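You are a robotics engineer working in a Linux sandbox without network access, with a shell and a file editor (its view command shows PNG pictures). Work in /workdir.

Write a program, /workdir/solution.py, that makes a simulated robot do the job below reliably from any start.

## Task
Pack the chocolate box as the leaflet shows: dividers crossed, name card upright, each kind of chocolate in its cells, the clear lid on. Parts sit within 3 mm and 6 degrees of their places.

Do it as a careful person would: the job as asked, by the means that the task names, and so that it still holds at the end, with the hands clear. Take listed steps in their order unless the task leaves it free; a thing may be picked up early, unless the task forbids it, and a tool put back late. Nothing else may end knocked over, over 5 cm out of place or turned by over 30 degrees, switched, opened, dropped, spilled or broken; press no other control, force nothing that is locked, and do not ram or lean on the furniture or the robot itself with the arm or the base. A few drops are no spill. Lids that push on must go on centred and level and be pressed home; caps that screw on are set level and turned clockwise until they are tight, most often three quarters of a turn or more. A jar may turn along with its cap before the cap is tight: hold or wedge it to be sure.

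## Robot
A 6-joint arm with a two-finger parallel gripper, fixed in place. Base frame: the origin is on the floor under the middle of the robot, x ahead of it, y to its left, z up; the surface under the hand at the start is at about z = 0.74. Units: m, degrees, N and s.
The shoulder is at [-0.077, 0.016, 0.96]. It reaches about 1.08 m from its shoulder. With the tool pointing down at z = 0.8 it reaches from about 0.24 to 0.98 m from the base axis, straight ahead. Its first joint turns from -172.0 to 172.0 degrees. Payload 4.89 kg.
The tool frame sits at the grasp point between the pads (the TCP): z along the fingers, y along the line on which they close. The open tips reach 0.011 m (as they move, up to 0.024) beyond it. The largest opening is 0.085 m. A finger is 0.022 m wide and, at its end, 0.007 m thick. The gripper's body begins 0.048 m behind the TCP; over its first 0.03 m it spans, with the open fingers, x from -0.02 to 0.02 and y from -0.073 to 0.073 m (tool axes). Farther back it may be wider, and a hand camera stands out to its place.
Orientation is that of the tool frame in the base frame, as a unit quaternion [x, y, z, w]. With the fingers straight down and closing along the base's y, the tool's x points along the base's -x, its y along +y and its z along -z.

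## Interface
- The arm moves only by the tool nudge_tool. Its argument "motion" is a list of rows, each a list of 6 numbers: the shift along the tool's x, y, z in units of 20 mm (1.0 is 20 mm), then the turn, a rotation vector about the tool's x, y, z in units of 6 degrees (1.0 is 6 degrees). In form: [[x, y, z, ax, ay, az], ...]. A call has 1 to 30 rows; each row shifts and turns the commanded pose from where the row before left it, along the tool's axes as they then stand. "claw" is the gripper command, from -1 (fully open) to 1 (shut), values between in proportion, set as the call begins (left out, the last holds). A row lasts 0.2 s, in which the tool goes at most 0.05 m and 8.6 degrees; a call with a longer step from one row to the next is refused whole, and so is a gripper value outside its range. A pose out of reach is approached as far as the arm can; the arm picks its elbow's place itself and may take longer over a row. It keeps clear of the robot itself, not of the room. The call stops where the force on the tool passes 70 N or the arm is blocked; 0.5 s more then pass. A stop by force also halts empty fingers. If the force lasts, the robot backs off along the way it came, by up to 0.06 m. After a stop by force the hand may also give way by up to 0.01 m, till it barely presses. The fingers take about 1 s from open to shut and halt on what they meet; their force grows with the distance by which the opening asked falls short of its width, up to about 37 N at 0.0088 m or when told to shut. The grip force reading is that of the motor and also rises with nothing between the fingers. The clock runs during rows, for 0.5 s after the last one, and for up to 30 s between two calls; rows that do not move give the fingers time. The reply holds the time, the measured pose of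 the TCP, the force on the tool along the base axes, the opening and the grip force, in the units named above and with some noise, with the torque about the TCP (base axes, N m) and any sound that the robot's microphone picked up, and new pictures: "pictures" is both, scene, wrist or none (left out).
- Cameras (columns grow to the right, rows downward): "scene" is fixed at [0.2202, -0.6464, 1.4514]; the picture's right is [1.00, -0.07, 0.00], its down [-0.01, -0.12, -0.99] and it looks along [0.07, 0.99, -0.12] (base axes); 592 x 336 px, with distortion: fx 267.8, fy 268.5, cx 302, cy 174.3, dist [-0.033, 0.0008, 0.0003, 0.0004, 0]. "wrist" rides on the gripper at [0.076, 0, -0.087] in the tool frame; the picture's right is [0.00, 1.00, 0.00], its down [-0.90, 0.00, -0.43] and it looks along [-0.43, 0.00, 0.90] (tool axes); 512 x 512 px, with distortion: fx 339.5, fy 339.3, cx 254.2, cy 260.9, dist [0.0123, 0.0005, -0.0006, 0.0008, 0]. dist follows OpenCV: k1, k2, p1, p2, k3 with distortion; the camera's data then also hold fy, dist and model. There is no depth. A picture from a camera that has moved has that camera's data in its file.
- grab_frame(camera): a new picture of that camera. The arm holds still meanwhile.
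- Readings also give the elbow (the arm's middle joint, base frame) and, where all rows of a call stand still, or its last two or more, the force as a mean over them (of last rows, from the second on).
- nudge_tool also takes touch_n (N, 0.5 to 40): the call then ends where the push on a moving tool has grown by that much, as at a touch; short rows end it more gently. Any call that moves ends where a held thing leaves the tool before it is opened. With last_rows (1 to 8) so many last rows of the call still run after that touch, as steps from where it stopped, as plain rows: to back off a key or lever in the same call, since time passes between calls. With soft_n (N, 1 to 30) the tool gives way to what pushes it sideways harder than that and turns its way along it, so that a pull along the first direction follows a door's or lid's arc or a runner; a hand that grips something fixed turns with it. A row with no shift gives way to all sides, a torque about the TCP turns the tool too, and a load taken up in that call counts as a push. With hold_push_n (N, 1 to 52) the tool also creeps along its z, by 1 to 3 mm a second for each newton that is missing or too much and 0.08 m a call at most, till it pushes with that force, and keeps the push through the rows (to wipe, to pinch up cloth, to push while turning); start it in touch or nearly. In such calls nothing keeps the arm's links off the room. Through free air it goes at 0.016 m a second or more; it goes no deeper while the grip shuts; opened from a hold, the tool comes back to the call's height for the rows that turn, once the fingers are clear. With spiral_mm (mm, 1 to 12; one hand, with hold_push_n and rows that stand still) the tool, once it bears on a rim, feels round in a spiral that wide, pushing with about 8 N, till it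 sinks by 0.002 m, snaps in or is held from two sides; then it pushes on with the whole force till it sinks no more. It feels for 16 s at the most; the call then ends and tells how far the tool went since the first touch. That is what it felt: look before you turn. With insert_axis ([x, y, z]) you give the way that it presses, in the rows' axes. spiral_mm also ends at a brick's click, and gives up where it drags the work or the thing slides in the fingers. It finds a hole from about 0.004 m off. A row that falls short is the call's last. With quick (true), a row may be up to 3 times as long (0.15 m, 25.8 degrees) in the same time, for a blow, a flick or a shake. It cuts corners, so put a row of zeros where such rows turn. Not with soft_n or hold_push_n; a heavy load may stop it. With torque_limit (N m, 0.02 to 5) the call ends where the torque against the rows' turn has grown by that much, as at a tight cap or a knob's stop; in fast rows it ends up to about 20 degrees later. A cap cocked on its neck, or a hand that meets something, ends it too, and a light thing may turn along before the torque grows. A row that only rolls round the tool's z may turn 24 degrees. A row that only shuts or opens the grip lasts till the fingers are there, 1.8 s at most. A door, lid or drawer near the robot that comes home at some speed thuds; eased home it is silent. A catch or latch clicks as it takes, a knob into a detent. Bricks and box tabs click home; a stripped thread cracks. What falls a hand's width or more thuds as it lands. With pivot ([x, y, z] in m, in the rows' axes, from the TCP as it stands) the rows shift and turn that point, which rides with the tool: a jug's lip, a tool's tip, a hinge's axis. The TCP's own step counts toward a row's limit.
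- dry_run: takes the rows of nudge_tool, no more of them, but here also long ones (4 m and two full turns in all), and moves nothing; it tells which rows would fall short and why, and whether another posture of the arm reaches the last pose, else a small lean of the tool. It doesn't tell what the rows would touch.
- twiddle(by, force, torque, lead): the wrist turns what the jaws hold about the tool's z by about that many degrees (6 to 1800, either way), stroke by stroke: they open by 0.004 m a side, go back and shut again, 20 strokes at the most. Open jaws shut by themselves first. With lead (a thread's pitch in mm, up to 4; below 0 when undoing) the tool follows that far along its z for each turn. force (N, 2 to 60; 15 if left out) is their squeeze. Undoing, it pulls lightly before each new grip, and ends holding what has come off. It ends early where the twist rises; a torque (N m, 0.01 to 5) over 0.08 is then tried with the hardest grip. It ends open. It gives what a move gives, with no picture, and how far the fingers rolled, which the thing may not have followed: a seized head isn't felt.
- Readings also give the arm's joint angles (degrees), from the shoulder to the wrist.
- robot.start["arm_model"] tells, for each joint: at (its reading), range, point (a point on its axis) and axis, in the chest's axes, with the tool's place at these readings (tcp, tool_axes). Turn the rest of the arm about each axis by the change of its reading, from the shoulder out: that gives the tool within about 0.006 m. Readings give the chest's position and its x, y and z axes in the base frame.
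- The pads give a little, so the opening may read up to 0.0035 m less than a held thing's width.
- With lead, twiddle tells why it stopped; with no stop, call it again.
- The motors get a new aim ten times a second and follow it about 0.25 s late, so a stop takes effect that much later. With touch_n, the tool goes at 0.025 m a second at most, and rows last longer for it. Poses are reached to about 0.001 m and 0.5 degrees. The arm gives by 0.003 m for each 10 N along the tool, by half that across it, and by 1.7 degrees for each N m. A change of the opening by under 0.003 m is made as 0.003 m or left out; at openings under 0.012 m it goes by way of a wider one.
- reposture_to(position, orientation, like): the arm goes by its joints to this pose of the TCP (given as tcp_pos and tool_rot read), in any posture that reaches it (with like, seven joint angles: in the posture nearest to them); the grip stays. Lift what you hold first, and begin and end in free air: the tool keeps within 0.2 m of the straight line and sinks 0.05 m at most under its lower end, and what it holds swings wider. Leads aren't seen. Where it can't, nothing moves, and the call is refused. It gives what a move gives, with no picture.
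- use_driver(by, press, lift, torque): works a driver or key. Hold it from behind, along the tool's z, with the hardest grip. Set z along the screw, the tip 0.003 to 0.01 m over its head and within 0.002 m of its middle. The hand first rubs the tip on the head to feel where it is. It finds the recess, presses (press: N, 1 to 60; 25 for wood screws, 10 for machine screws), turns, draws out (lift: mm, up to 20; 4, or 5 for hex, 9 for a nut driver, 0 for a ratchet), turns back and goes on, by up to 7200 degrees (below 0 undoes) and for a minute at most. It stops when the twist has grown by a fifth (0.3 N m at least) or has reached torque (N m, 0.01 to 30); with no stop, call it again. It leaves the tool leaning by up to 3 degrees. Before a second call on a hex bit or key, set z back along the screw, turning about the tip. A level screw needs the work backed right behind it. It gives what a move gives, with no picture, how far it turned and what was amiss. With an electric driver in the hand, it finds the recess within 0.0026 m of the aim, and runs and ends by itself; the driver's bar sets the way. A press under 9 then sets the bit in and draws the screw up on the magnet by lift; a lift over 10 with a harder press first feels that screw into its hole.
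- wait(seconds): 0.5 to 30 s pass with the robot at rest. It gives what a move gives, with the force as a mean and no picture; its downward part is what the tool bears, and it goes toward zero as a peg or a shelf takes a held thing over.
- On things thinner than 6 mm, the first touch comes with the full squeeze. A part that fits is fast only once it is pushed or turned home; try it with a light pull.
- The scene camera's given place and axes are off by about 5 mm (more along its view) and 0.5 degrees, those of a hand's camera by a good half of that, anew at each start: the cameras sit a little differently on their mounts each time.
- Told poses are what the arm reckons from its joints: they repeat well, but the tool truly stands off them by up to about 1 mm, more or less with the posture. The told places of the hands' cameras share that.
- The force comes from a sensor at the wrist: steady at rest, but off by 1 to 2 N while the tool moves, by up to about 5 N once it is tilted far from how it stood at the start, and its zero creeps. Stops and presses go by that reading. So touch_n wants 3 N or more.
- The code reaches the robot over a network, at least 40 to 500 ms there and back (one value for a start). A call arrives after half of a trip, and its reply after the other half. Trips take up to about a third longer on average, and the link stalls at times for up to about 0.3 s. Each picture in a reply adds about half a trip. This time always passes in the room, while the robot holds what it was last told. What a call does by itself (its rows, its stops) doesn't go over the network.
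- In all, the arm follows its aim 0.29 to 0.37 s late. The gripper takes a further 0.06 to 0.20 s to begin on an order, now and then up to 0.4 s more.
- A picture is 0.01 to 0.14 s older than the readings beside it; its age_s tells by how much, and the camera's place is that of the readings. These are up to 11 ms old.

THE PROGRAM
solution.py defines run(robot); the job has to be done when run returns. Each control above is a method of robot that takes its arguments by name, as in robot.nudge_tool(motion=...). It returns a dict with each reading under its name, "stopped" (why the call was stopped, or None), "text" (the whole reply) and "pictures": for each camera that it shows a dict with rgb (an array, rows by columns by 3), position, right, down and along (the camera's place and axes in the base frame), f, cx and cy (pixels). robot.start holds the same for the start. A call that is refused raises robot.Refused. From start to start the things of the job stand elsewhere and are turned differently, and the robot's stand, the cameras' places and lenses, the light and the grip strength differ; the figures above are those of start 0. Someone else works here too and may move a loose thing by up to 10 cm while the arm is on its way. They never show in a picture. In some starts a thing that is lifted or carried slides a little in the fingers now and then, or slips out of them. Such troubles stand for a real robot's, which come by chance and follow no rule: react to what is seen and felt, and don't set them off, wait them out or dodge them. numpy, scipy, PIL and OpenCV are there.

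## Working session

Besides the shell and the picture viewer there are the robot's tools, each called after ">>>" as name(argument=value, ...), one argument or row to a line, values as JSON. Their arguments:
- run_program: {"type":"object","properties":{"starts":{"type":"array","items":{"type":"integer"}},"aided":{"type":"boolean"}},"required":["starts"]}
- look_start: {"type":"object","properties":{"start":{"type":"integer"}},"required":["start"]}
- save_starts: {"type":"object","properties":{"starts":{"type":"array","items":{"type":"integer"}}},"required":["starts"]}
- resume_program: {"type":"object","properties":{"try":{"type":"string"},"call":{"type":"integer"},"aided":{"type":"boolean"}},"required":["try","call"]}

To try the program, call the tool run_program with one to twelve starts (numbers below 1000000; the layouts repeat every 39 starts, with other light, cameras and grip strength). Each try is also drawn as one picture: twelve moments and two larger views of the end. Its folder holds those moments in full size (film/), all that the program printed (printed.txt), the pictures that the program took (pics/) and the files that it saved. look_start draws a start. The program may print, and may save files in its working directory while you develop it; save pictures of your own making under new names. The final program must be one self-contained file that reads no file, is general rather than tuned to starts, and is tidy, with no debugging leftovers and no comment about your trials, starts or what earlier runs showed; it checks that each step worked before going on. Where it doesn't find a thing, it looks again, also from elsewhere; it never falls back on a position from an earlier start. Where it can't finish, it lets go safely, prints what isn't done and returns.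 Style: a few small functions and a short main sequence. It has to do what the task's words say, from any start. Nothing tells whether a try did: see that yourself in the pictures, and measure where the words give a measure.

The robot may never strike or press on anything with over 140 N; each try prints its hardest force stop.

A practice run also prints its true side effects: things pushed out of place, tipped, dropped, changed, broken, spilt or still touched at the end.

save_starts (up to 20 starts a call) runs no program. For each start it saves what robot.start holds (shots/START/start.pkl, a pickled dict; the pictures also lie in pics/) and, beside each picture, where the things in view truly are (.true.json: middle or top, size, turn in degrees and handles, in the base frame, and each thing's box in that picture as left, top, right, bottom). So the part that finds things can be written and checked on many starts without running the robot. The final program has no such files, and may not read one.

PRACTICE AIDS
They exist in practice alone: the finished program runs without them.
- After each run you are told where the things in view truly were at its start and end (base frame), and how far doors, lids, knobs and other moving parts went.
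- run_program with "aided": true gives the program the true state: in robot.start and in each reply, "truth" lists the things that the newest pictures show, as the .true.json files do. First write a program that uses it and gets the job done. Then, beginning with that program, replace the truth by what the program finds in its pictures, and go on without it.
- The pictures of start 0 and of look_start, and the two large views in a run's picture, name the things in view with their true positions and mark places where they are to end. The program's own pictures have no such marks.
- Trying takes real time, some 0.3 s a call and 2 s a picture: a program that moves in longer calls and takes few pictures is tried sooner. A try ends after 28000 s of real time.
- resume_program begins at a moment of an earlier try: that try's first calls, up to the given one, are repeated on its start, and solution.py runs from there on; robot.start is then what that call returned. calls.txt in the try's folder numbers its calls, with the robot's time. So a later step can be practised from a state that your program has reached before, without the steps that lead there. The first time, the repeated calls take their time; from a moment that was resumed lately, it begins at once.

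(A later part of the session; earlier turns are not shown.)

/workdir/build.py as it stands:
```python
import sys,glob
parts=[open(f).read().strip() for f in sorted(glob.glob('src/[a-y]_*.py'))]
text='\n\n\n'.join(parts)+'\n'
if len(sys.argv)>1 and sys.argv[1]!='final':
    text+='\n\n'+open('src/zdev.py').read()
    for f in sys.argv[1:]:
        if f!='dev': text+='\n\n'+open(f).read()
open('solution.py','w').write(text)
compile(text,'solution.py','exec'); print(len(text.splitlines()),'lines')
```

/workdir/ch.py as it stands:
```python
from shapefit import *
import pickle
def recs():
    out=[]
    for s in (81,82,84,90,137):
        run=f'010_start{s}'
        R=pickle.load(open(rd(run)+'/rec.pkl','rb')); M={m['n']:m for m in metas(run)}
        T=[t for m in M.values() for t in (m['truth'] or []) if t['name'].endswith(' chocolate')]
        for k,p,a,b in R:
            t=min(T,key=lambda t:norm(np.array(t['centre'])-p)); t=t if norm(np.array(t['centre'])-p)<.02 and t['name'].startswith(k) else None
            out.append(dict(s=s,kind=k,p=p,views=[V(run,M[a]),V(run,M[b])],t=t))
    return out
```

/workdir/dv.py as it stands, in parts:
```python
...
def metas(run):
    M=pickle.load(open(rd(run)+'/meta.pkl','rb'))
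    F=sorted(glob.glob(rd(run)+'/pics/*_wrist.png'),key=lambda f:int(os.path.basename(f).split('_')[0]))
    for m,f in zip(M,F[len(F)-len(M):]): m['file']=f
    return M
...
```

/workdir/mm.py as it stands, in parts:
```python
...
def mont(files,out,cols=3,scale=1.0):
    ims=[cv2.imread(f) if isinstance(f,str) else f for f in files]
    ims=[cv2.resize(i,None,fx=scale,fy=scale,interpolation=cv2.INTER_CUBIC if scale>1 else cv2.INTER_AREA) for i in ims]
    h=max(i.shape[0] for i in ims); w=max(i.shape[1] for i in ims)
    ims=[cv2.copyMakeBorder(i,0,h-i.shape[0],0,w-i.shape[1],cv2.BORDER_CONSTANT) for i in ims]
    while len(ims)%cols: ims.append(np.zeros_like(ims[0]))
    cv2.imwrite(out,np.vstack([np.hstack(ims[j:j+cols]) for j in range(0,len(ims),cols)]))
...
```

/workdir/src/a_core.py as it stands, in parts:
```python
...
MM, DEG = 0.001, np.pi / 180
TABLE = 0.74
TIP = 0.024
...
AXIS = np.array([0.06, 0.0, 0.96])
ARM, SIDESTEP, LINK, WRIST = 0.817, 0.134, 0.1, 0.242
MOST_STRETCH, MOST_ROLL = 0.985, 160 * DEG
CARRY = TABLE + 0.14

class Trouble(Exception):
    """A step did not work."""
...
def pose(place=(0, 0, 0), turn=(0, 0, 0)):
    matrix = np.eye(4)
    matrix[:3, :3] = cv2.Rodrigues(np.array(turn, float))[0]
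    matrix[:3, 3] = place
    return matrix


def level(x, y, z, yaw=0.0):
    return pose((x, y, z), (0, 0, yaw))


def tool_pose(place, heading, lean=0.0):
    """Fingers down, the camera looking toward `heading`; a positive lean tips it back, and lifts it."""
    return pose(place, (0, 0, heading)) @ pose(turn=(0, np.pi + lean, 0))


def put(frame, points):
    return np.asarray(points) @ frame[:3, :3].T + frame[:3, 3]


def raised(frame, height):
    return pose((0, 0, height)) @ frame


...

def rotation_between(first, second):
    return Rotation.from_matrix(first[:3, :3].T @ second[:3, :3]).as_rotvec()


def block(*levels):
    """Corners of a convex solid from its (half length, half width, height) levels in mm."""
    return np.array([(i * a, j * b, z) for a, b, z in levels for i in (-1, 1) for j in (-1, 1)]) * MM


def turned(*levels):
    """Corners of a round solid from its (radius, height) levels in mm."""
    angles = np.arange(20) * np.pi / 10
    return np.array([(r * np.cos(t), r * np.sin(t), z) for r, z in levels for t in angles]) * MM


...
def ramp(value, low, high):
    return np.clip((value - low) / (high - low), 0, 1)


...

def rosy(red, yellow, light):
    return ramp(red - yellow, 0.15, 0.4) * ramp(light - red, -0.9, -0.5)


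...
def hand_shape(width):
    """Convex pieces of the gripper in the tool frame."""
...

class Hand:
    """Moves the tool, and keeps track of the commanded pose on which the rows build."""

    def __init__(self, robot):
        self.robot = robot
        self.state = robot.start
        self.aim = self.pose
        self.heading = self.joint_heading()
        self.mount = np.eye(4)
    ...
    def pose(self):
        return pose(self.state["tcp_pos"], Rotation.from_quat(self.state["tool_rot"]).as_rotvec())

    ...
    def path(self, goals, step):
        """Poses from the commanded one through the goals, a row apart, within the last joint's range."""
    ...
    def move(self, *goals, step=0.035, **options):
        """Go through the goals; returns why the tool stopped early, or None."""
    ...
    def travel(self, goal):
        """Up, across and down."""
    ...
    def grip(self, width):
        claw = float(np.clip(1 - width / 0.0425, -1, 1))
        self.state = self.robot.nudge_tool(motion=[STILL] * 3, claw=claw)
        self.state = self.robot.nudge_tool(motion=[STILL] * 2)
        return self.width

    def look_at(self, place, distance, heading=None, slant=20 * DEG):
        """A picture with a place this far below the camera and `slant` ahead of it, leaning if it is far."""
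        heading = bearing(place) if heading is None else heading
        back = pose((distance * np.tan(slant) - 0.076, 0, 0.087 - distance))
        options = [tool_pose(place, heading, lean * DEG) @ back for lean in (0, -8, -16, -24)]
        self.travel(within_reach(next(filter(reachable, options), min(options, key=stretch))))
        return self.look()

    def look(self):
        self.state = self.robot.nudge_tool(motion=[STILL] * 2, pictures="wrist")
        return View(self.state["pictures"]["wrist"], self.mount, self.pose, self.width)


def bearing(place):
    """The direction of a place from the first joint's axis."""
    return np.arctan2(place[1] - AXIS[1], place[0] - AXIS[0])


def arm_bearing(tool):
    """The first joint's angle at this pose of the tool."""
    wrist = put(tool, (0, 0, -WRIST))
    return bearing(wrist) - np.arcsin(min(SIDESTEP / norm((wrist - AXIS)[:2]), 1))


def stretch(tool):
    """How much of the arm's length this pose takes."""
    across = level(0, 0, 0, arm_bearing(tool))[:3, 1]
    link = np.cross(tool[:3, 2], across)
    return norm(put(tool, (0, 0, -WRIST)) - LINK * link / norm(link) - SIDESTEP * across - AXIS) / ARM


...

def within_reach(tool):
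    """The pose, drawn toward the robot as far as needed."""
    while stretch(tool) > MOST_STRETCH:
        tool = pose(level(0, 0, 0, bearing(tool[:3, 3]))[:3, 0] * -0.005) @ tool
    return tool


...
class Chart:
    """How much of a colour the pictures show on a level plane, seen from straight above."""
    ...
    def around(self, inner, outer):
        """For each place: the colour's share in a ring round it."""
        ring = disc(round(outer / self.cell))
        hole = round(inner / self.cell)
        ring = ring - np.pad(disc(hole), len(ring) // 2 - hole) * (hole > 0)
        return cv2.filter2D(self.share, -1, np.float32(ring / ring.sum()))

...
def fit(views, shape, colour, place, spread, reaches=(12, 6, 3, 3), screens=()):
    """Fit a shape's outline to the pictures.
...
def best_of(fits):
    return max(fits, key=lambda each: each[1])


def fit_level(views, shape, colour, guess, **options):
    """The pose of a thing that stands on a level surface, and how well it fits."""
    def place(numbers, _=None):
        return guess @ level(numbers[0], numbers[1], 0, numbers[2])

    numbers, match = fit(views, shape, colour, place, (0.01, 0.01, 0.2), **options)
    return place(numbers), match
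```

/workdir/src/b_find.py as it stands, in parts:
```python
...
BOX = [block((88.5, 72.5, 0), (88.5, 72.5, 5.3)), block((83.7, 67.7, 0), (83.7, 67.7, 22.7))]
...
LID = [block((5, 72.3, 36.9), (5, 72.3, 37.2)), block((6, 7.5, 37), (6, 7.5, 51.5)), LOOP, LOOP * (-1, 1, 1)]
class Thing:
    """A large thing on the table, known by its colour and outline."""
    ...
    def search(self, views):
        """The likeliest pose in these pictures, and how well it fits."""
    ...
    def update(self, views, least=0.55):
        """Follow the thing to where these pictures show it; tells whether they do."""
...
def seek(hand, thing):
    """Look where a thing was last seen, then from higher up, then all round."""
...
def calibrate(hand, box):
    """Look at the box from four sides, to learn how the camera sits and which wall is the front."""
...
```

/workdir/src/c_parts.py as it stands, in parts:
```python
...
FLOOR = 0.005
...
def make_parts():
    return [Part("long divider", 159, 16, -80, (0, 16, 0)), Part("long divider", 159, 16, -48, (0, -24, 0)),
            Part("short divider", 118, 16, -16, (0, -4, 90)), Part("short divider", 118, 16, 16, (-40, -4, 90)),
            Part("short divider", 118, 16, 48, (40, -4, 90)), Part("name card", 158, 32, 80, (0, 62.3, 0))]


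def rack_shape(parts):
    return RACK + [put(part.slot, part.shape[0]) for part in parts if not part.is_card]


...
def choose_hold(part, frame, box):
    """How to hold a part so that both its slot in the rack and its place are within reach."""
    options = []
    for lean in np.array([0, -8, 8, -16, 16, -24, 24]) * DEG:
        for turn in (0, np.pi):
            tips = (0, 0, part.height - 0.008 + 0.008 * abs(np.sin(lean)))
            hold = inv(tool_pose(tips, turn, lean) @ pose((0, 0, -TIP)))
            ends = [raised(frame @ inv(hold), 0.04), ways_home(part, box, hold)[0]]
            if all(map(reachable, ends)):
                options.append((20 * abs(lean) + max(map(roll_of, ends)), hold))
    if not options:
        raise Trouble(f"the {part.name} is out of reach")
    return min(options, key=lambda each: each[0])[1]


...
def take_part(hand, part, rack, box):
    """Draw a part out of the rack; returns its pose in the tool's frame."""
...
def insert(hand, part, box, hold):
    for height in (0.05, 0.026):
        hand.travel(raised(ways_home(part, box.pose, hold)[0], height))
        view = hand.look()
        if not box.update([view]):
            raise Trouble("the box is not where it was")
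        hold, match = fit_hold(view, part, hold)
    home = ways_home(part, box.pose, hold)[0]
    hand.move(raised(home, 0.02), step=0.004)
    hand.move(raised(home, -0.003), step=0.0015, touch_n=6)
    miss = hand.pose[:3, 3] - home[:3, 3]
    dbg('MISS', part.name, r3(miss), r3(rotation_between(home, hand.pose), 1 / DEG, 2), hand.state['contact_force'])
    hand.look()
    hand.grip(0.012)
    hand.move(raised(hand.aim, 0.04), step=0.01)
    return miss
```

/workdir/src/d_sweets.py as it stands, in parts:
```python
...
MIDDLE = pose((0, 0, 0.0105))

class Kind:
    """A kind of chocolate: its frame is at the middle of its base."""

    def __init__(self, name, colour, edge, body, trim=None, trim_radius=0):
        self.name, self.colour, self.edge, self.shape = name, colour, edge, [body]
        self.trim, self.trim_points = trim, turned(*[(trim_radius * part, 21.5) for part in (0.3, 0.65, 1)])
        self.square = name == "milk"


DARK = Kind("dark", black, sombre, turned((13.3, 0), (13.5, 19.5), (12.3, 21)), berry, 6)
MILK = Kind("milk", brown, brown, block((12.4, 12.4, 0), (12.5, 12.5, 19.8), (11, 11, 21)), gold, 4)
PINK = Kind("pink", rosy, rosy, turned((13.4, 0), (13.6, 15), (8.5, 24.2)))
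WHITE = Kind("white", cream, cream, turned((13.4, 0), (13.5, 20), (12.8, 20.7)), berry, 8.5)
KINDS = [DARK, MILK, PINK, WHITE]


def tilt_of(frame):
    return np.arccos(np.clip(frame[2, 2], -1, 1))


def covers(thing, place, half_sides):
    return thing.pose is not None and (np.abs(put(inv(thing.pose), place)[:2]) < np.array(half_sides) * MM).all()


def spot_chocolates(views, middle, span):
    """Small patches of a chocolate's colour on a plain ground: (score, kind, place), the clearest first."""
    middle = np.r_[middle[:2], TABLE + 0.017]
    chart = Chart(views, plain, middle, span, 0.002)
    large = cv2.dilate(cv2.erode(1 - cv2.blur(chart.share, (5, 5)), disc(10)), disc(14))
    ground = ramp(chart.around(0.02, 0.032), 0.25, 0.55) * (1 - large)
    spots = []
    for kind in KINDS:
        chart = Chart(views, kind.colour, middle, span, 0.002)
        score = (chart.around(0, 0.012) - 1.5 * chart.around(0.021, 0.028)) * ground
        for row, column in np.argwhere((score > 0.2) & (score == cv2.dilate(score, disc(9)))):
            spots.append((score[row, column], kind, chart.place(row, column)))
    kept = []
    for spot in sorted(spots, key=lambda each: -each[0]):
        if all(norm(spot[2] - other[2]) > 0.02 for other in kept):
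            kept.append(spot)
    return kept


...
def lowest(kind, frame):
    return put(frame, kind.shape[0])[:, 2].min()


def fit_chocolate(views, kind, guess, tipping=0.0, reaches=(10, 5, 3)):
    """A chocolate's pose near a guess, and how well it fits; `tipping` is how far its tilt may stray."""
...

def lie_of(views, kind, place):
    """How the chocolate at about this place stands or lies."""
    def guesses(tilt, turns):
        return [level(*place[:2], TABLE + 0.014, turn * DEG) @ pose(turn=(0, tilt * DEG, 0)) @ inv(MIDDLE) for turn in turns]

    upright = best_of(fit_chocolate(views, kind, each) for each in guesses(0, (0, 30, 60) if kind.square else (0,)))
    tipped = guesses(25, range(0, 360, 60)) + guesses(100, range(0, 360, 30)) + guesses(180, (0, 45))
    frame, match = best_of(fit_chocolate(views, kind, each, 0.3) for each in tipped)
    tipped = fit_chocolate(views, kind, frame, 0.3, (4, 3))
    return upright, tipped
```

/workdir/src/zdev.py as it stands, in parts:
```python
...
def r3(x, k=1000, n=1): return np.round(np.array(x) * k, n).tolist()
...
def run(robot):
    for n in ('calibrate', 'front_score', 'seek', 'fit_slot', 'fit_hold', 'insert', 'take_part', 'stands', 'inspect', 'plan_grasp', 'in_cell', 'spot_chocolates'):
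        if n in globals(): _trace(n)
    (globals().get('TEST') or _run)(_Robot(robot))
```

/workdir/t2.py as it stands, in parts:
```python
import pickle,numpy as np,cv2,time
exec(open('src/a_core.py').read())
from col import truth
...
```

>>> run_program(
  starts=[81],
)

```text
start 81: the program ran to its end; ended at 119 s after 46 calls; force stops 0; side effects: none; picture: runs/011_start81/film.png
truly, at the start (base frame, m): chocolate box middle [0.406, 0.519, 0.751], turned -45.0 degrees; long divider middle [0.124, 0.587, 0.756], turned -51.0 degrees; long divider middle [0.149, 0.607, 0.756], turned -51.0 degrees; short divider middle [0.173, 0.628, 0.756], turned -51.0 degrees; short divider middle [0.198, 0.648, 0.756], turned -51.0 degrees; short divider middle [0.223, 0.668, 0.756], turned -51.0 degrees; name card middle [0.248, 0.688, 0.764], turned -51.0 degrees; dark chocolate middle [0.326, 0.606, 0.754], turned 139.0 degrees; dark chocolate middle [0.728, 0.379, 0.754], turned 130.0 degrees; dark chocolate middle [0.62, 0.513, 0.754], turned 103.0 degrees; dark chocolate middle [0.496, 0.185, 0.754], turned -15.0 degrees; milk chocolate middle [0.44, 0.408, 0.752], turned -72.0 degrees; milk chocolate middle [0.624, 0.301, 0.761], turned 0.0 degrees; milk chocolate middle [0.556, 0.136, 0.751], turned 61.0 degrees; milk chocolate middle [0.359, 0.225, 0.751], turned -16.0 degrees; pink chocolate middle [0.239, 0.455, 0.752], turned -13.0 degrees
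truly, at the end (base frame, m): chocolate box middle [0.406, 0.519, 0.751], turned -45.0 degrees; long divider middle [0.124, 0.587, 0.756], turned -51.0 degrees; long divider middle [0.149, 0.607, 0.756], turned -51.0 degrees; short divider middle [0.173, 0.628, 0.756], turned -51.0 degrees; short divider middle [0.198, 0.648, 0.756], turned -51.0 degrees; short divider middle [0.223, 0.668, 0.756], turned -51.0 degrees; name card middle [0.248, 0.688, 0.764], turned -51.0 degrees; dark chocolate middle [0.326, 0.606, 0.754], turned 139.0 degrees; dark chocolate middle [0.728, 0.379, 0.754], turned 130.0 degrees; dark chocolate middle [0.496, 0.185, 0.754], turned -15.0 degrees; milk chocolate middle [0.44, 0.408, 0.752], turned -72.0 degrees; milk chocolate middle [0.556, 0.136, 0.751], turned 61.0 degrees; milk chocolate middle [0.359, 0.225, 0.751], turned -16.0 degrees; pink chocolate middle [0.239, 0.455, 0.752], turned -13.0 degrees; pink chocolate middle [0.699, 0.206, 0.752], turned 56.0 degrees; white chocolate middle [0.418, 0.278, 0.75], turned 73.0 degrees
-25 0 h 26.2 n [0.422, -0.003, 0.907] [-0.6  0.5  0. ] [-0.11 -0.05 -0.04] stopped in row 24: the force o
-35 0 h 25.8 n [0.574, -0.001, 0.819] [-0.7  0.9  0.5] [-0.13 -0.11 -0.11] stopped in row 24: the force o
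-45 0 h 24.6 n [0.707, -0.002, 0.708] [-0.8  0.4  0. ] [-0.06 -0.09 -0.08] stopped in row 24: the force o
-55 0 h 22.8 n [0.817, 0.003, 0.576] [-0.6  1.   0.1] [-0.13  0.02 -0.12] stopped in row 25: the force o
-40 25 h 30.1 n [0.64, 0.325, 0.696] [-0.6  1.1  0.6] [-0.17 -0.01 -0.11] stopped in row 23: the force o
-40 -25 h 30.2 n [0.643, -0.324, 0.693] [-0.8  0.7  0.1] [-0.02 -0.04 -0.04] stopped in row 23: the force o
-25 30 h 32.4 n [0.424, 0.451, 0.786] [-0.5  1.   0.4] [-0.12 -0.04 -0.05] stopped in row 22: the force o
45 0 h 24.6 n [-0.707, -0.001, 0.707] [-0.3 -0.3  1.3] [ 0.15 -0.07  0.04] stopped in row 25: the force o
60 0 h 21.7 n [-0.866, 0.0, 0.5] [-0.3 -0.9  1.7] [ 0.23 -0.11  0.03] stopped in row 26: the force o
70 0 h 21.6 n [-0.938, 0.002, 0.346] [-1.3 -0.9  0.3] [ 0.18 -0.1   0.1 ] stopped in row 25: the force o
0 45 h 31.4 n [-0.002, 0.704, 0.71] [-0.7  0.8  1.3] [-0.06  0.01  0.01] stopped in row 22: the force o
```

```bash
cd /workdir
python - <<'E'
s=open('src/a_core.py').read()
s=s.replace("CARRY = TABLE + 0.14","CARRY = TABLE + 0.115")
a=s.index('def stretch(tool)'); b=s.index('def within_reach')
s=s[:a]+'''def wrist_axes(tool):
    """The directions of the fourth and the fifth joint's axes at this pose."""
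    across = level(0, 0, 0, arm_bearing(tool))[:3, 1]
    link = np.cross(tool[:3, 2], across)
    return across, link / norm(link)


def stretch(tool):
    """How much of the arm's length this pose takes."""
    across, link = wrist_axes(tool)
    return norm(put(tool, (0, 0, -WRIST)) - LINK * link - SIDESTEP * across - AXIS) / ARM


def roll_of(tool):
    """How far the last joint is from its middle at this pose."""
    return np.arccos(np.clip(-tool[:3, 0] @ wrist_axes(tool)[1], -1, 1))


def reachable(tool):
    clear_of_base = norm((put(tool, (0, 0, -WRIST)) - AXIS)[:2]) > 0.24
    return clear_of_base and stretch(tool) < MOST_STRETCH and roll_of(tool) < MOST_ROLL


'''+s[b:]
s=s.replace('''def rotation_between(''','''def tilt_of(frame):
    return np.arccos(np.clip(frame[2, 2], -1, 1))


def rotation_between(''')
s=s.replace('''def rosy(''','''def bare(red, yellow, light):
    return ramp(np.hypot(red, yellow), 0.18, 0.1) * ramp(np.abs(light + 0.1), 0.4, 0.2)


def rosy(''')
s=s.replace('''class Hand:''','''def hand_points(width):
    """Points on the gripper, its camera and the wrist."""
    camera = put(pose((0.076, 0, -0.095)), block((14, 25, -14), (14, 25, 14)))
    points = [piece * (part, 1, 1) for piece in hand_shape(width) for part in (1, 0.5, 0)]
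    return np.vstack(points + [camera, block((60, 60, -200), (60, 60, -290))])


def holding(height, turn, lean):
    """A thing's pose in the tool's frame when the fingertips are this high up its axis."""
    return inv(tool_pose((0, 0, height), turn, lean) @ pose((0, 0, -TIP)))


class Hand:''')
open('src/a_core.py','w').write(s)

s=open('src/c_parts.py').read()
s=s.replace('''            tips = (0, 0, part.height - 0.008 + 0.008 * abs(np.sin(lean)))
            hold = inv(tool_pose(tips, turn, lean) @ pose((0, 0, -TIP)))
''','''            hold = holding(part.height - 0.008 + 0.008 * abs(np.sin(lean)), turn, lean)
''')
open('src/c_parts.py','w').write(s)

s=open('src/d_sweets.py').read()
a=s.index('class Kind'); b=s.index('def covers')
s=s[:a]+'''class Kind:
    """A kind of chocolate: its frame is at the middle of its base, and its sides are `straight` so far up."""

    def __init__(self, name, colour, edge, body, straight, trim=None, trim_radius=0):
        self.name, self.colour, self.edge, self.shape = name, colour, edge, [body]
        self.trim, self.trim_points = trim, turned(*[(trim_radius * part, 21.5) for part in (0.3, 0.65, 1)])
        self.square = len(body) < 20
        self.size, self.straight = 2 * body[:, 0].max(), straight * MM

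    def spun(self, frame):
        """The poses in which it fills the same space."""
        return [frame @ level(0, 0, 0, turn * DEG) for turn in range(0, 360, 90 if self.square else 15)]


DARK = Kind("dark", black, sombre, turned((13.3, 0), (13.4, 19.3), (12.2, 20.7)), 19.5, berry, 6)
MILK = Kind("milk", brown, brown, block((12.4, 12.4, 0), (12.5, 12.5, 19.8), (11, 11, 21)), 19.5, gold, 4)
PINK = Kind("pink", rosy, rosy, turned((13.4, 0), (13.6, 15), (8.5, 24.2)), 15)
WHITE = Kind("white", cream, cream, turned((13.4, 0), (13.5, 20), (12.8, 20.7)), 19.5, berry, 8.5)
KINDS = [DARK, MILK, PINK, WHITE]
PATTERN = [[DARK, WHITE, MILK, PINK], [MILK, DARK, DARK, MILK], [PINK, MILK, WHITE, DARK]]
CELLS = [(kind, level(-0.06 + 0.04 * column, 0.036 - 0.04 * row, FLOOR))
         for row, kinds in enumerate(PATTERN) for column, kind in enumerate(kinds)]


class Spot:
    """Where a loose chocolate seems to be."""

    def __init__(self, kind, place, score):
        self.kind, self.place, self.score = kind, place, score
        self.tries = 0


'''+s[b:]
s=s.replace('''plain ground: (score, kind, place), the clearest first."""''','''plain ground, the clearest first."""''')
s=s.replace("spots.append((score[row, column], kind, chart.place(row, column)))","spots.append(Spot(kind, chart.place(row, column), score[row, column]))")
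s=s.replace("sorted(spots, key=lambda each: -each[0])","sorted(spots, key=lambda each: -each.score)").replace("norm(spot[2] - other[2]) > 0.02","norm(spot.place - other.place) > 0.02")
a=s.index('def lie_of')
s=s[:a]+'''def lie_of(views, kind, place):
    """How the chocolate at about this place stands or lies, and how well that fits."""
    def guesses(tilt, turns):
        return [level(*place[:2], TABLE + 0.014, turn * DEG) @ pose(turn=(0, tilt * DEG, 0)) @ inv(MIDDLE) for turn in turns]

    upright = best_of(fit_chocolate(views, kind, each) for each in guesses(0, (0, 30, 60) if kind.square else (0,)))
    if upright[1] > 0.95:
        return upright
    tipped = guesses(25, range(0, 360, 60)) + guesses(100, range(0, 360, 30)) + guesses(180, (0, 45))
    frame, match = best_of(fit_chocolate(views, kind, each, 0.3) for each in tipped)
    if tilt_of(frame) < 14 * DEG or match < upright[1] + 0.05:
        return upright
    if not kind.square:
        frame = frame @ level(0, 0, 0, np.arctan2(frame[2, 1], frame[2, 0]))
    return frame, match
'''
open('src/d_sweets.py','w').write(s)
E
cat > src/e_scene.py <<'E'
# ---------------------------------------------------------------- what is on the table

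class Scene:
    def __init__(self):
        self.parts = make_parts()
        self.box = Thing("box", BOX, crimson, 0.015)
        self.rack = Thing("rack", rack_shape(self.parts), warm, 0.016)
        self.lid = Thing("lid", LID, crimson, 0.04)
        self.loose, self.packed = [], []
        self.surveys, self.table, self.front = 0, None, None

    def survey(self, hand):
        """Look over the whole table for the rack, the lid, the chocolates and free room."""
        hand.grip(0.085)
        views = survey(hand, self.box.pose[:3, 3], (0, 9, -9)[self.surveys % 3] * DEG)
        for thing in (self.rack, self.lid):
            frame, match = thing.search(views)
            if thing.pose is None or match > 0.55:
                thing.pose = frame
        self.note(views, self.box.pose[:3, 3], 0.62, 0.62)
        self.table, self.front = Chart(views, bare, self.box.pose[:3, 3], 0.5, 0.005), inv(self.box.pose)
        self.surveys += 1

    def note(self, views, middle, span, well_seen):
        """Bring the list of loose chocolates up to date from pictures of a place."""
        taken = ((self.box, (92, 76)), (self.rack, (50, 102)), (self.lid, (92, 76)))
        spots = [spot for spot in spot_chocolates(views, middle, span)
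                 if norm((spot.place - AXIS)[:2]) < 1.1 and not any(covers(thing, spot.place, size) for thing, size in taken)]
        for old in self.loose:
            again = [spot for spot in spots if norm(spot.place - old.place) < 0.025]
            for spot in again:
                spot.tries = old.tries
            if norm((old.place - middle)[:2]) > well_seen:
                spots = [spot for spot in spots if spot not in again] + [old]
        self.loose = spots

    def solids(self, place):
        """What the hand may meet on its way to a place: (pose, half length, half width, rounding, height) in mm."""
        box = self.box.pose
        solids = [(box @ self.parts[-1].place, 79, 2, 0, 32), (self.rack.pose, 45, 97, 0, 14),
                  (self.lid.pose, 88, 72, 0, 37), (self.lid.pose, 34, 11, 0, 54)]
        small = [(box @ cell, 12.5 * kind.square, 12.5 * kind.square, 13.5 * (not kind.square), 25) for kind, cell in self.packed]
        small += [(level(*spot.place[:2], TABLE), 0, 0, 18, 37) for spot in self.loose if spot.score > 0.3]
        solids += [solid for solid in small if norm((solid[0][:3, 3] - place)[:2]) > 0.018]
        return solids + [(box, 88, 72, 0, 5), (box, 84, 68, 0, 23)] * (not covers(self.box, place, (84, 68)))

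    def clearance(self, points, place):
        """How far each point is from the things round a place."""
        gaps = []
        for frame, length, width, rounding, height in self.solids(place):
            local = put(inv(frame), points) / MM
            beyond = np.abs(local[..., :2]) - (length, width)
            aside = norm(np.maximum(beyond, 0), axis=-1) + np.minimum(beyond.max(-1), 0) - rounding
            gaps.append(np.maximum(aside, local[..., 2] - height))
        return np.min(gaps, 0) * MM

    def overhang(self, points, place):
        """How far each point reaches behind the work, where the leaflets stand."""
        local = put(self.front, points)
        return np.maximum(local[..., 1] - 0.25 * local[..., 2] - max(put(self.front, place)[1] + 0.035, 0.13), 0)

    def easiest(self, frames, hold, width):
        """Of the tool's poses that have a held thing at one of these frames: the one with most room, and its merit."""
        tools = [frame @ inv(hold) for frame in frames]
        tools = [tool for tool in tools if tool[2, 2] < -np.cos(48.5 * DEG) and abs(tool[2, 1]) < 0.35 and reachable(tool)]
        if not tools:
            return None, -np.inf
        place, shape = put(frames[0], MIDDLE[:3, 3]), hand_points(width)
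        points = np.array([put(tool, shape) for tool in tools])
        room = np.minimum(self.clearance(points, place).min(1), 0.006) - 0.3 * self.overhang(points, place).max(1)
        merits = [gap / MM - 0.5 * roll_of(tool) - 10 * abs(tool[2, 1]) for tool, gap in zip(tools, room)]
        return best_of(zip(tools, merits))

    def free_place(self, near):
        """A bare patch of table, well within reach."""
        share = self.table.around(0, 0.06)
        places = self.table.corner + np.insert(np.argwhere(share > -1)[:, ::-1], 2, 0, axis=1) * self.table.cell
        merit = (share.ravel() + 3 * np.minimum(self.clearance(places - (0, 0, 1), AXIS), 0.09)
                 - 3 * np.maximum(np.abs(norm((places - AXIS)[:, :2], axis=1) - 0.56) - 0.1, 0)
                 - 0.2 * norm(places - near, axis=1))
        return places[merit.argmax()]
E
cat > src/f_pack.py <<'E'
# ---------------------------------------------------------------- chocolates: moving them

def inspect(hand, scene, spot):
    """Look at a chocolate from two sides; returns its pose and the pictures."""
    hand.grip(0.085)
    place, kind = spot.place, spot.kind
    spot.tries += 1
    for distance in (0.33, 0.15) if spot.score < 0.6 else (0.15,):
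        views = [hand.look_at(place, distance, bearing(place) + turn * DEG, 30 * DEG) for turn in (30, -30)]
        scene.note(views, place, 0.13, 0.05)
        near = [each.place for each in scene.loose if each.kind is kind and norm(each.place - place) < 0.03]
        if not near:
            raise Trouble(f"no {kind.name} chocolate is where one seemed to be")
        place = near[0]
    frame, match = lie_of(views, kind, place)
    if match < 0.45:
        raise Trouble(f"it is unclear how the {kind.name} chocolate lies")
    return frame, views


def plan_direct(scene, kind, frame, cell):
    """The best grip that takes an upright chocolate straight to its cell: (tool, hold), merit."""
    options = []
    for lean in np.array([0, -8, 8, -16, 16, -24, 24]) * DEG:
        hold = holding(kind.straight - 0.007, 0, lean)
        tool, merit = scene.easiest(kind.spun(frame), hold, kind.size + 0.007)
        ease = scene.easiest(kind.spun(raised(scene.box.pose @ cell, 0.005)), hold, kind.size + 0.004)[1]
        options.append(((tool, hold), merit + min(ease, 1) - 12 * abs(lean)))
    return best_of(options)


def plan_regrip(scene, kind, frame, place):
    """The best grip for setting a chocolate down at a place, upright if that can be: (tool, hold, last tool), merit."""
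    options = []
    for lean in np.arange(-180, 180, 8) * DEG:
        hold = holding(kind.straight / 2, 0, lean)
        tool, merit = scene.easiest(kind.spun(frame), hold, kind.size + 0.007)
        for tilt, cost in ((0, 0), (12, 1), (-12, 1), (24, 2.5), (-24, 2.5), (90, 9), (-90, 9)) if tool is not None else ():
            lying = pose(turn=(0, tilt * DEG, 0))
            ends = [level(*place[:2], TABLE - lowest(kind, lying), turn * DEG) @ lying for turn in range(0, 360, 30)]
            end, ease = scene.easiest(ends, hold, kind.size + 0.007)
            if end is not None:
                options.append(((tool, hold, end), merit + ease - cost + 3 * abs(tool[2, 2]) + 3 * abs(end[2, 2])))
    if not options:
        raise Trouble(f"the {kind.name} chocolate is out of reach")
    return best_of(options)


def pick_chocolate(hand, kind, frame, tool):
    """Take a chocolate, after a last look from just above it; returns its pose in the tool's frame."""
    hold = inv(tool) @ frame
    hand.grip(kind.size + 0.007)
    hand.travel(within_reach(raised(tool, 0.035)))
    view = hand.look()
    shift, match = fit([view], kind.shape, kind.edge, lambda n, _: pose((*n, 0)) @ frame, (0.003, 0.003), (8, 4, 3))
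    dbg('PRE', r3(shift), match)
    if match < 0.35 or norm(shift) > 0.005:
        raise Trouble(f"the {kind.name} chocolate has moved")
    tool = pose((*shift, 0)) @ tool
    hand.move(raised(tool, 0.022), step=0.006)
    if hand.move(tool, step=0.003, touch_n=4):
        hand.move(raised(hand.aim, 0.001))
    if hand.pose[2, 3] - tool[2, 3] > 0.007:
        raise Trouble(f"the fingers met something beside the {kind.name} chocolate")
    if abs(hand.grip(0) - kind.size) > 0.005:
        raise Trouble(f"the {kind.name} chocolate is not between the fingers")
    return pose((inv(hand.pose) @ tool)[:3, 3] * (1, 0, 1)) @ hold


def let_go(hand, kind, tool, opening):
    """Lower the tool to a pose or to a touch, open a little and rise; returns how high above the pose it opened."""
    hand.move(raised(tool, 0.012), step=0.004, touch_n=4) or hand.move(raised(tool, -0.002), step=0.0015, touch_n=4)
    short = hand.pose[2, 3] - tool[2, 3]
    dbg('LETGO', r3(short), r3((hand.pose - tool)[:2, 3]))
    hand.grip(kind.size + opening)
    hand.move(within_reach(raised(hand.aim, 0.035)), step=0.008)
    return short


def in_cell(view, scene, kind, cell):
    """A chocolate's pose relative to its cell, and how well it fits."""
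    frame, match = fit_level([view], kind.shape, kind.edge, scene.box.pose @ cell, reaches=(10, 5, 3))
    return inv(scene.box.pose @ cell) @ frame, match


def pack_chocolate(hand, scene, kind, cell):
    spots = [spot for spot in scene.loose if spot.kind is kind]
    spot = max(spots, key=lambda each: each.score - 0.15 * each.tries)
    for _ in range(4):
        frame, views = inspect(hand, scene, spot)
        (tool, hold), merit = plan_direct(scene, kind, frame, cell) if tilt_of(frame) < DEG else ((None, None), -np.inf)
        if merit > -4:
            break
        place = scene.free_place(frame[:3, 3])
        (tool, hold, end), merit = plan_regrip(scene, kind, frame, place)
        actual = pick_chocolate(hand, kind, frame, tool)
        scene.loose = [each for each in scene.loose if norm((each.place - put(frame, MIDDLE[:3, 3]))[:2]) > 0.018]
        end = end @ hold @ inv(actual)
        hand.travel(raised(end, 0.025))
        hand.look()
        let_go(hand, kind, end, 0.008)
        spot = Spot(kind, np.r_[place[:2], TABLE + 0.017], 1)
        scene.loose.append(spot)
    hold = pick_chocolate(hand, kind, frame, tool)
    scene.loose = [each for each in scene.loose if norm((each.place - frame[:3, 3])[:2]) > 0.018]
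    hand.move(within_reach(raised(hand.aim, 0.03)), step=0.01)
    hand.look()
    end = scene.easiest(kind.spun(raised(scene.box.pose @ cell, 0.005)), hold, kind.size + 0.004)[0]
    way = inv(scene.box.pose) @ raised(end, -0.005)
    hand.travel(raised(scene.box.pose @ way, 0.04))
    if not scene.box.update([hand.look()]):
        raise Trouble("the box is not where it was")
    hand.move(raised(scene.box.pose @ way, 0.03), step=0.01)
    let_go(hand, kind, scene.box.pose @ way, 0.004)
    view = hand.look()
    scene.box.update([view])
    scene.packed.append((kind, cell))
    return in_cell(view, scene, kind, cell)
E
cat > tmp/T.py <<'E'
def TEST(robot):
    hand = Hand(robot); scene = Scene(); box, rack, parts = scene.box, scene.rack, scene.parts
    seek(hand, box)
    for k in range(3):
        try:
            calibrate(hand, box); break
        except Trouble as e:
            print(e); seek(hand, box)
    scene.survey(hand); out=[]; c=parts[-1]
    rack.screens=[put(c.slot,block((81,3,0),(81,5,34)))]
    for i, part in enumerate(parts):
        rack.shape = rack_shape(parts[i:])
        try:
            hold = take_part(hand, part, rack, box)
            out.append(r3(insert(hand, part, box, hold))[2])
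        except Trouble as e:
            out.append(str(e)[:50])
    rack.screens=[]; box.screens=[put(c.place,block((81,3,10),(81,5,34)))]
    print(out); out=[]
    for kind, cell in CELLS:
        for k in range(3):
            try:
                f, m = pack_chocolate(hand, scene, kind, cell); out.append((r3(f[:2,3]), round(m,2))); break
            except (Trouble, ValueError) as e:
                out.append(str(e)[:50]); hand.move(raised(hand.aim,.03)); hand.grip(.085)
    print(str(out).replace('np.float64',''))
    hand.grip(.085); seek(hand, box)
    for t in (0,90): hand.look_at(box.pose[:3,3],.2,bearing(box.pose[:3,3])+t*DEG,10*DEG)
    p=scene.lid.pose[:3,3]
    for t,d in ((-30,.2),(30,.2),(0,.28)): hand.look_at(p,d,bearing(p)+t*DEG,30*DEG)
E
sed -i "s/'stands', 'inspect', 'plan_grasp', 'in_cell', 'spot_chocolates')/'inspect', 'lie_of', 'plan_direct', 'plan_regrip', 'pick_chocolate', 'in_cell', 'pack_chocolate')/" src/zdev.py
python build.py tmp/T.py
cat > tmp/a.py <<'E'
import sys; sys.path.insert(0,'/workdir')
from ch import *
def dbg(*a): pass
R=recs(); K={k.name:k for k in KINDS}; ims=[]
for s in (81,82,84,90,137):
    run=f'010_start{s}'; M=metas(run); vs=[V(run,m) for m in M if m['by']=='survey']
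    t=[t for m in M for t in m['truth'] or [] if t['name']=='chocolate box'][-1]
    sc=Scene(); sc.box.pose=level(*t['centre'][:2],TABLE,t['yaw']*DEG)
    class H: grip=lambda *a:0
    import dv; dv.survey=lambda *a:vs
    t0=time.time(); sc.survey(H()); print(s,len(sc.loose),f'{time.time()-t0:.1f}s')
    im=cv2.cvtColor(np.uint8(sc.table.share*200),cv2.COLOR_GRAY2BGR)
    for r in [r for r in R if r['s']==s]:
        k=K[r['kind']]; F,m=lie_of(r['views'],k,r['p']); t0=time.time()
        (tool,hold),merit=plan_direct(sc,k,F,CELLS[1][1]) if tilt_of(F)<DEG else ((0,0),-99)
        if merit>-4: 
            if merit<4: print('  ',k.name,f'direct {merit:.1f} lean {180-tilt_of(tool)/DEG:.0f} roll {roll_of(tool)/DEG:.0f} r {norm(F[:2,3]-AXIS[:2]):.2f} {time.time()-t0:.1f}s')
            continue
        p=sc.free_place(F[:3,3]); (tool,hold,end),m2=plan_regrip(sc,k,F,p)
        cv2.circle(im,tuple(np.int32((p-sc.table.corner)[:2]/.005)),12,(0,0,255),1)
        print('  ',k.name,f'tilt {tilt_of(F)/DEG:.0f} r {norm(F[:2,3]-AXIS[:2]):.2f} direct {merit:.1f} regrip {m2:.1f} lean {np.degrees(np.arcsin(tool[2,0])):.0f} -> {np.degrees(np.arcsin(end[2,0])):.0f} roll {roll_of(tool)/DEG:.0f} {roll_of(end)/DEG:.0f} endtilt {tilt_of(end@hold)/DEG:.0f} at {r3(p,1000,0)} {time.time()-t0:.1f}s')
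    ims.append(im[::-1])
mont(ims,'tmp/m.png',3,2)
E
python tmp/a.py
```

```text
1094 lines
81 19 6.6s
   milk tilt 97 r 0.55 direct -99.0 regrip 11.9 lean 45 -> -40 roll 65 12 endtilt 12 at [316.0, 384.0, 740.0] 0.4s
82 28 6.6s
   dark tilt 88 r 0.75 direct -99.0 regrip 15.9 lean 44 -> -44 roll 31 16 endtilt 0 at [607.0, -363.0, 740.0] 0.7s
84 35 7.0s
   milk direct 3.5 lean 16 roll 15 r 0.95 0.0s
   milk tilt 91 r 0.86 direct -99.0 regrip 8.5 lean -1 -> -2 roll 28 10 endtilt 90 at [623.0, 342.0, 740.0] 0.4s
   pink tilt 117 r 0.64 direct -99.0 regrip 4.2 lean -17 -> 10 roll 54 9 endtilt 90 at [588.0, 342.0, 740.0] 0.5s
   white tilt 90 r 0.91 direct -99.0 regrip 8.4 lean -10 -> -10 roll 44 10 endtilt 90 at [618.0, 352.0, 740.0] 0.4s
90 23 7.1s
   milk tilt 96 r 0.84 direct -99.0 regrip 8.4 lean 4 -> -2 roll 59 6 endtilt 90 at [370.0, 390.0, 740.0] 0.4s
   pink direct 3.6 lean 16 roll 0 r 0.98 0.2s
137 20 7.1s
   dark tilt 88 r 0.77 direct -99.0 regrip 15.3 lean 44 -> -44 roll 38 76 endtilt 0 at [442.0, 379.0, 740.0] 0.6s
   milk tilt 0 r 1.00 direct -inf regrip 16.5 lean -28 -> -28 roll 38 53 endtilt 0 at [692.0, -6.0, 740.0] 0.3s
   pink tilt 21 r 0.87 direct -99.0 regrip 16.9 lean 9 -> -12 roll 37 82 endtilt 0 at [627.0, 4.0, 740.0] 0.7s
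   white direct 1.9 lean 24 roll 7 r 0.99 0.1s
```

View /workdir/tmp/m.png

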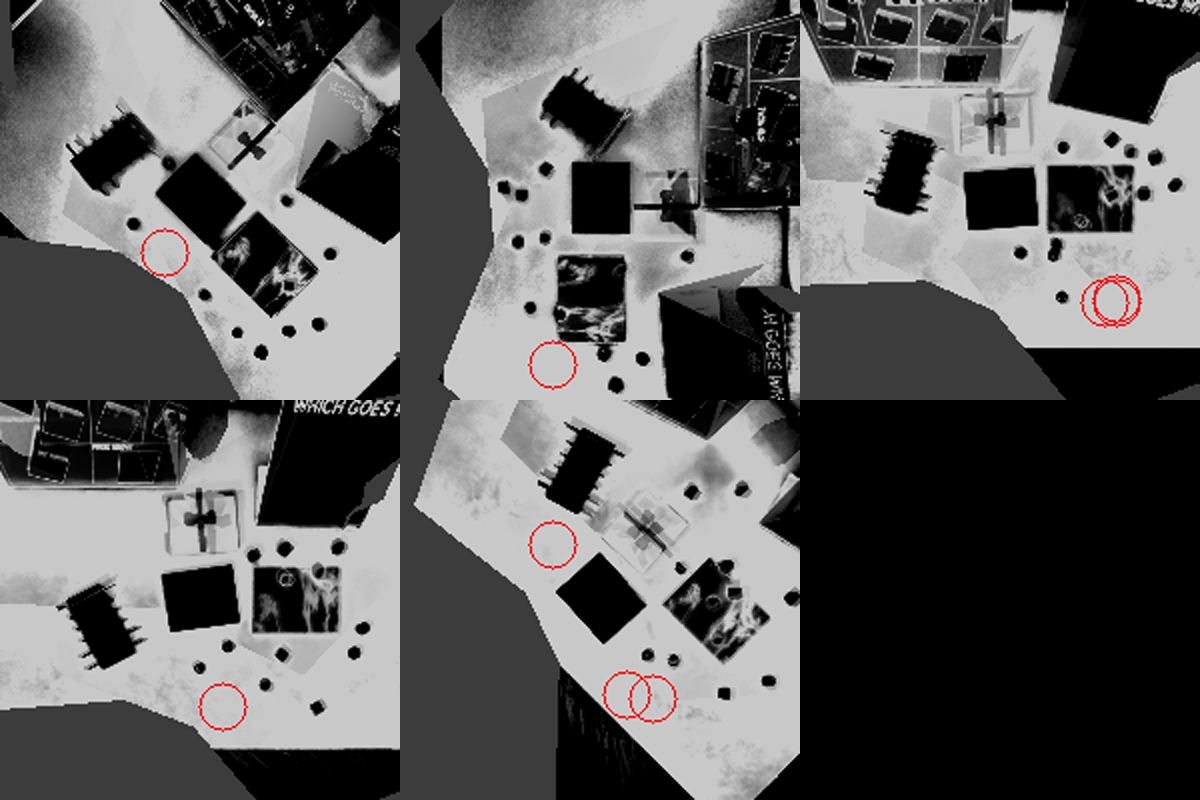

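```bash
cd /workdir && sed -i 's/share = self.table.around(0, 0.06)/share = self.table.around(0, 0.05) + self.table.around(0.05, 0.11)/' src/e_scene.py && python build.py tmp/T.py
```

```text
1094 lines
```

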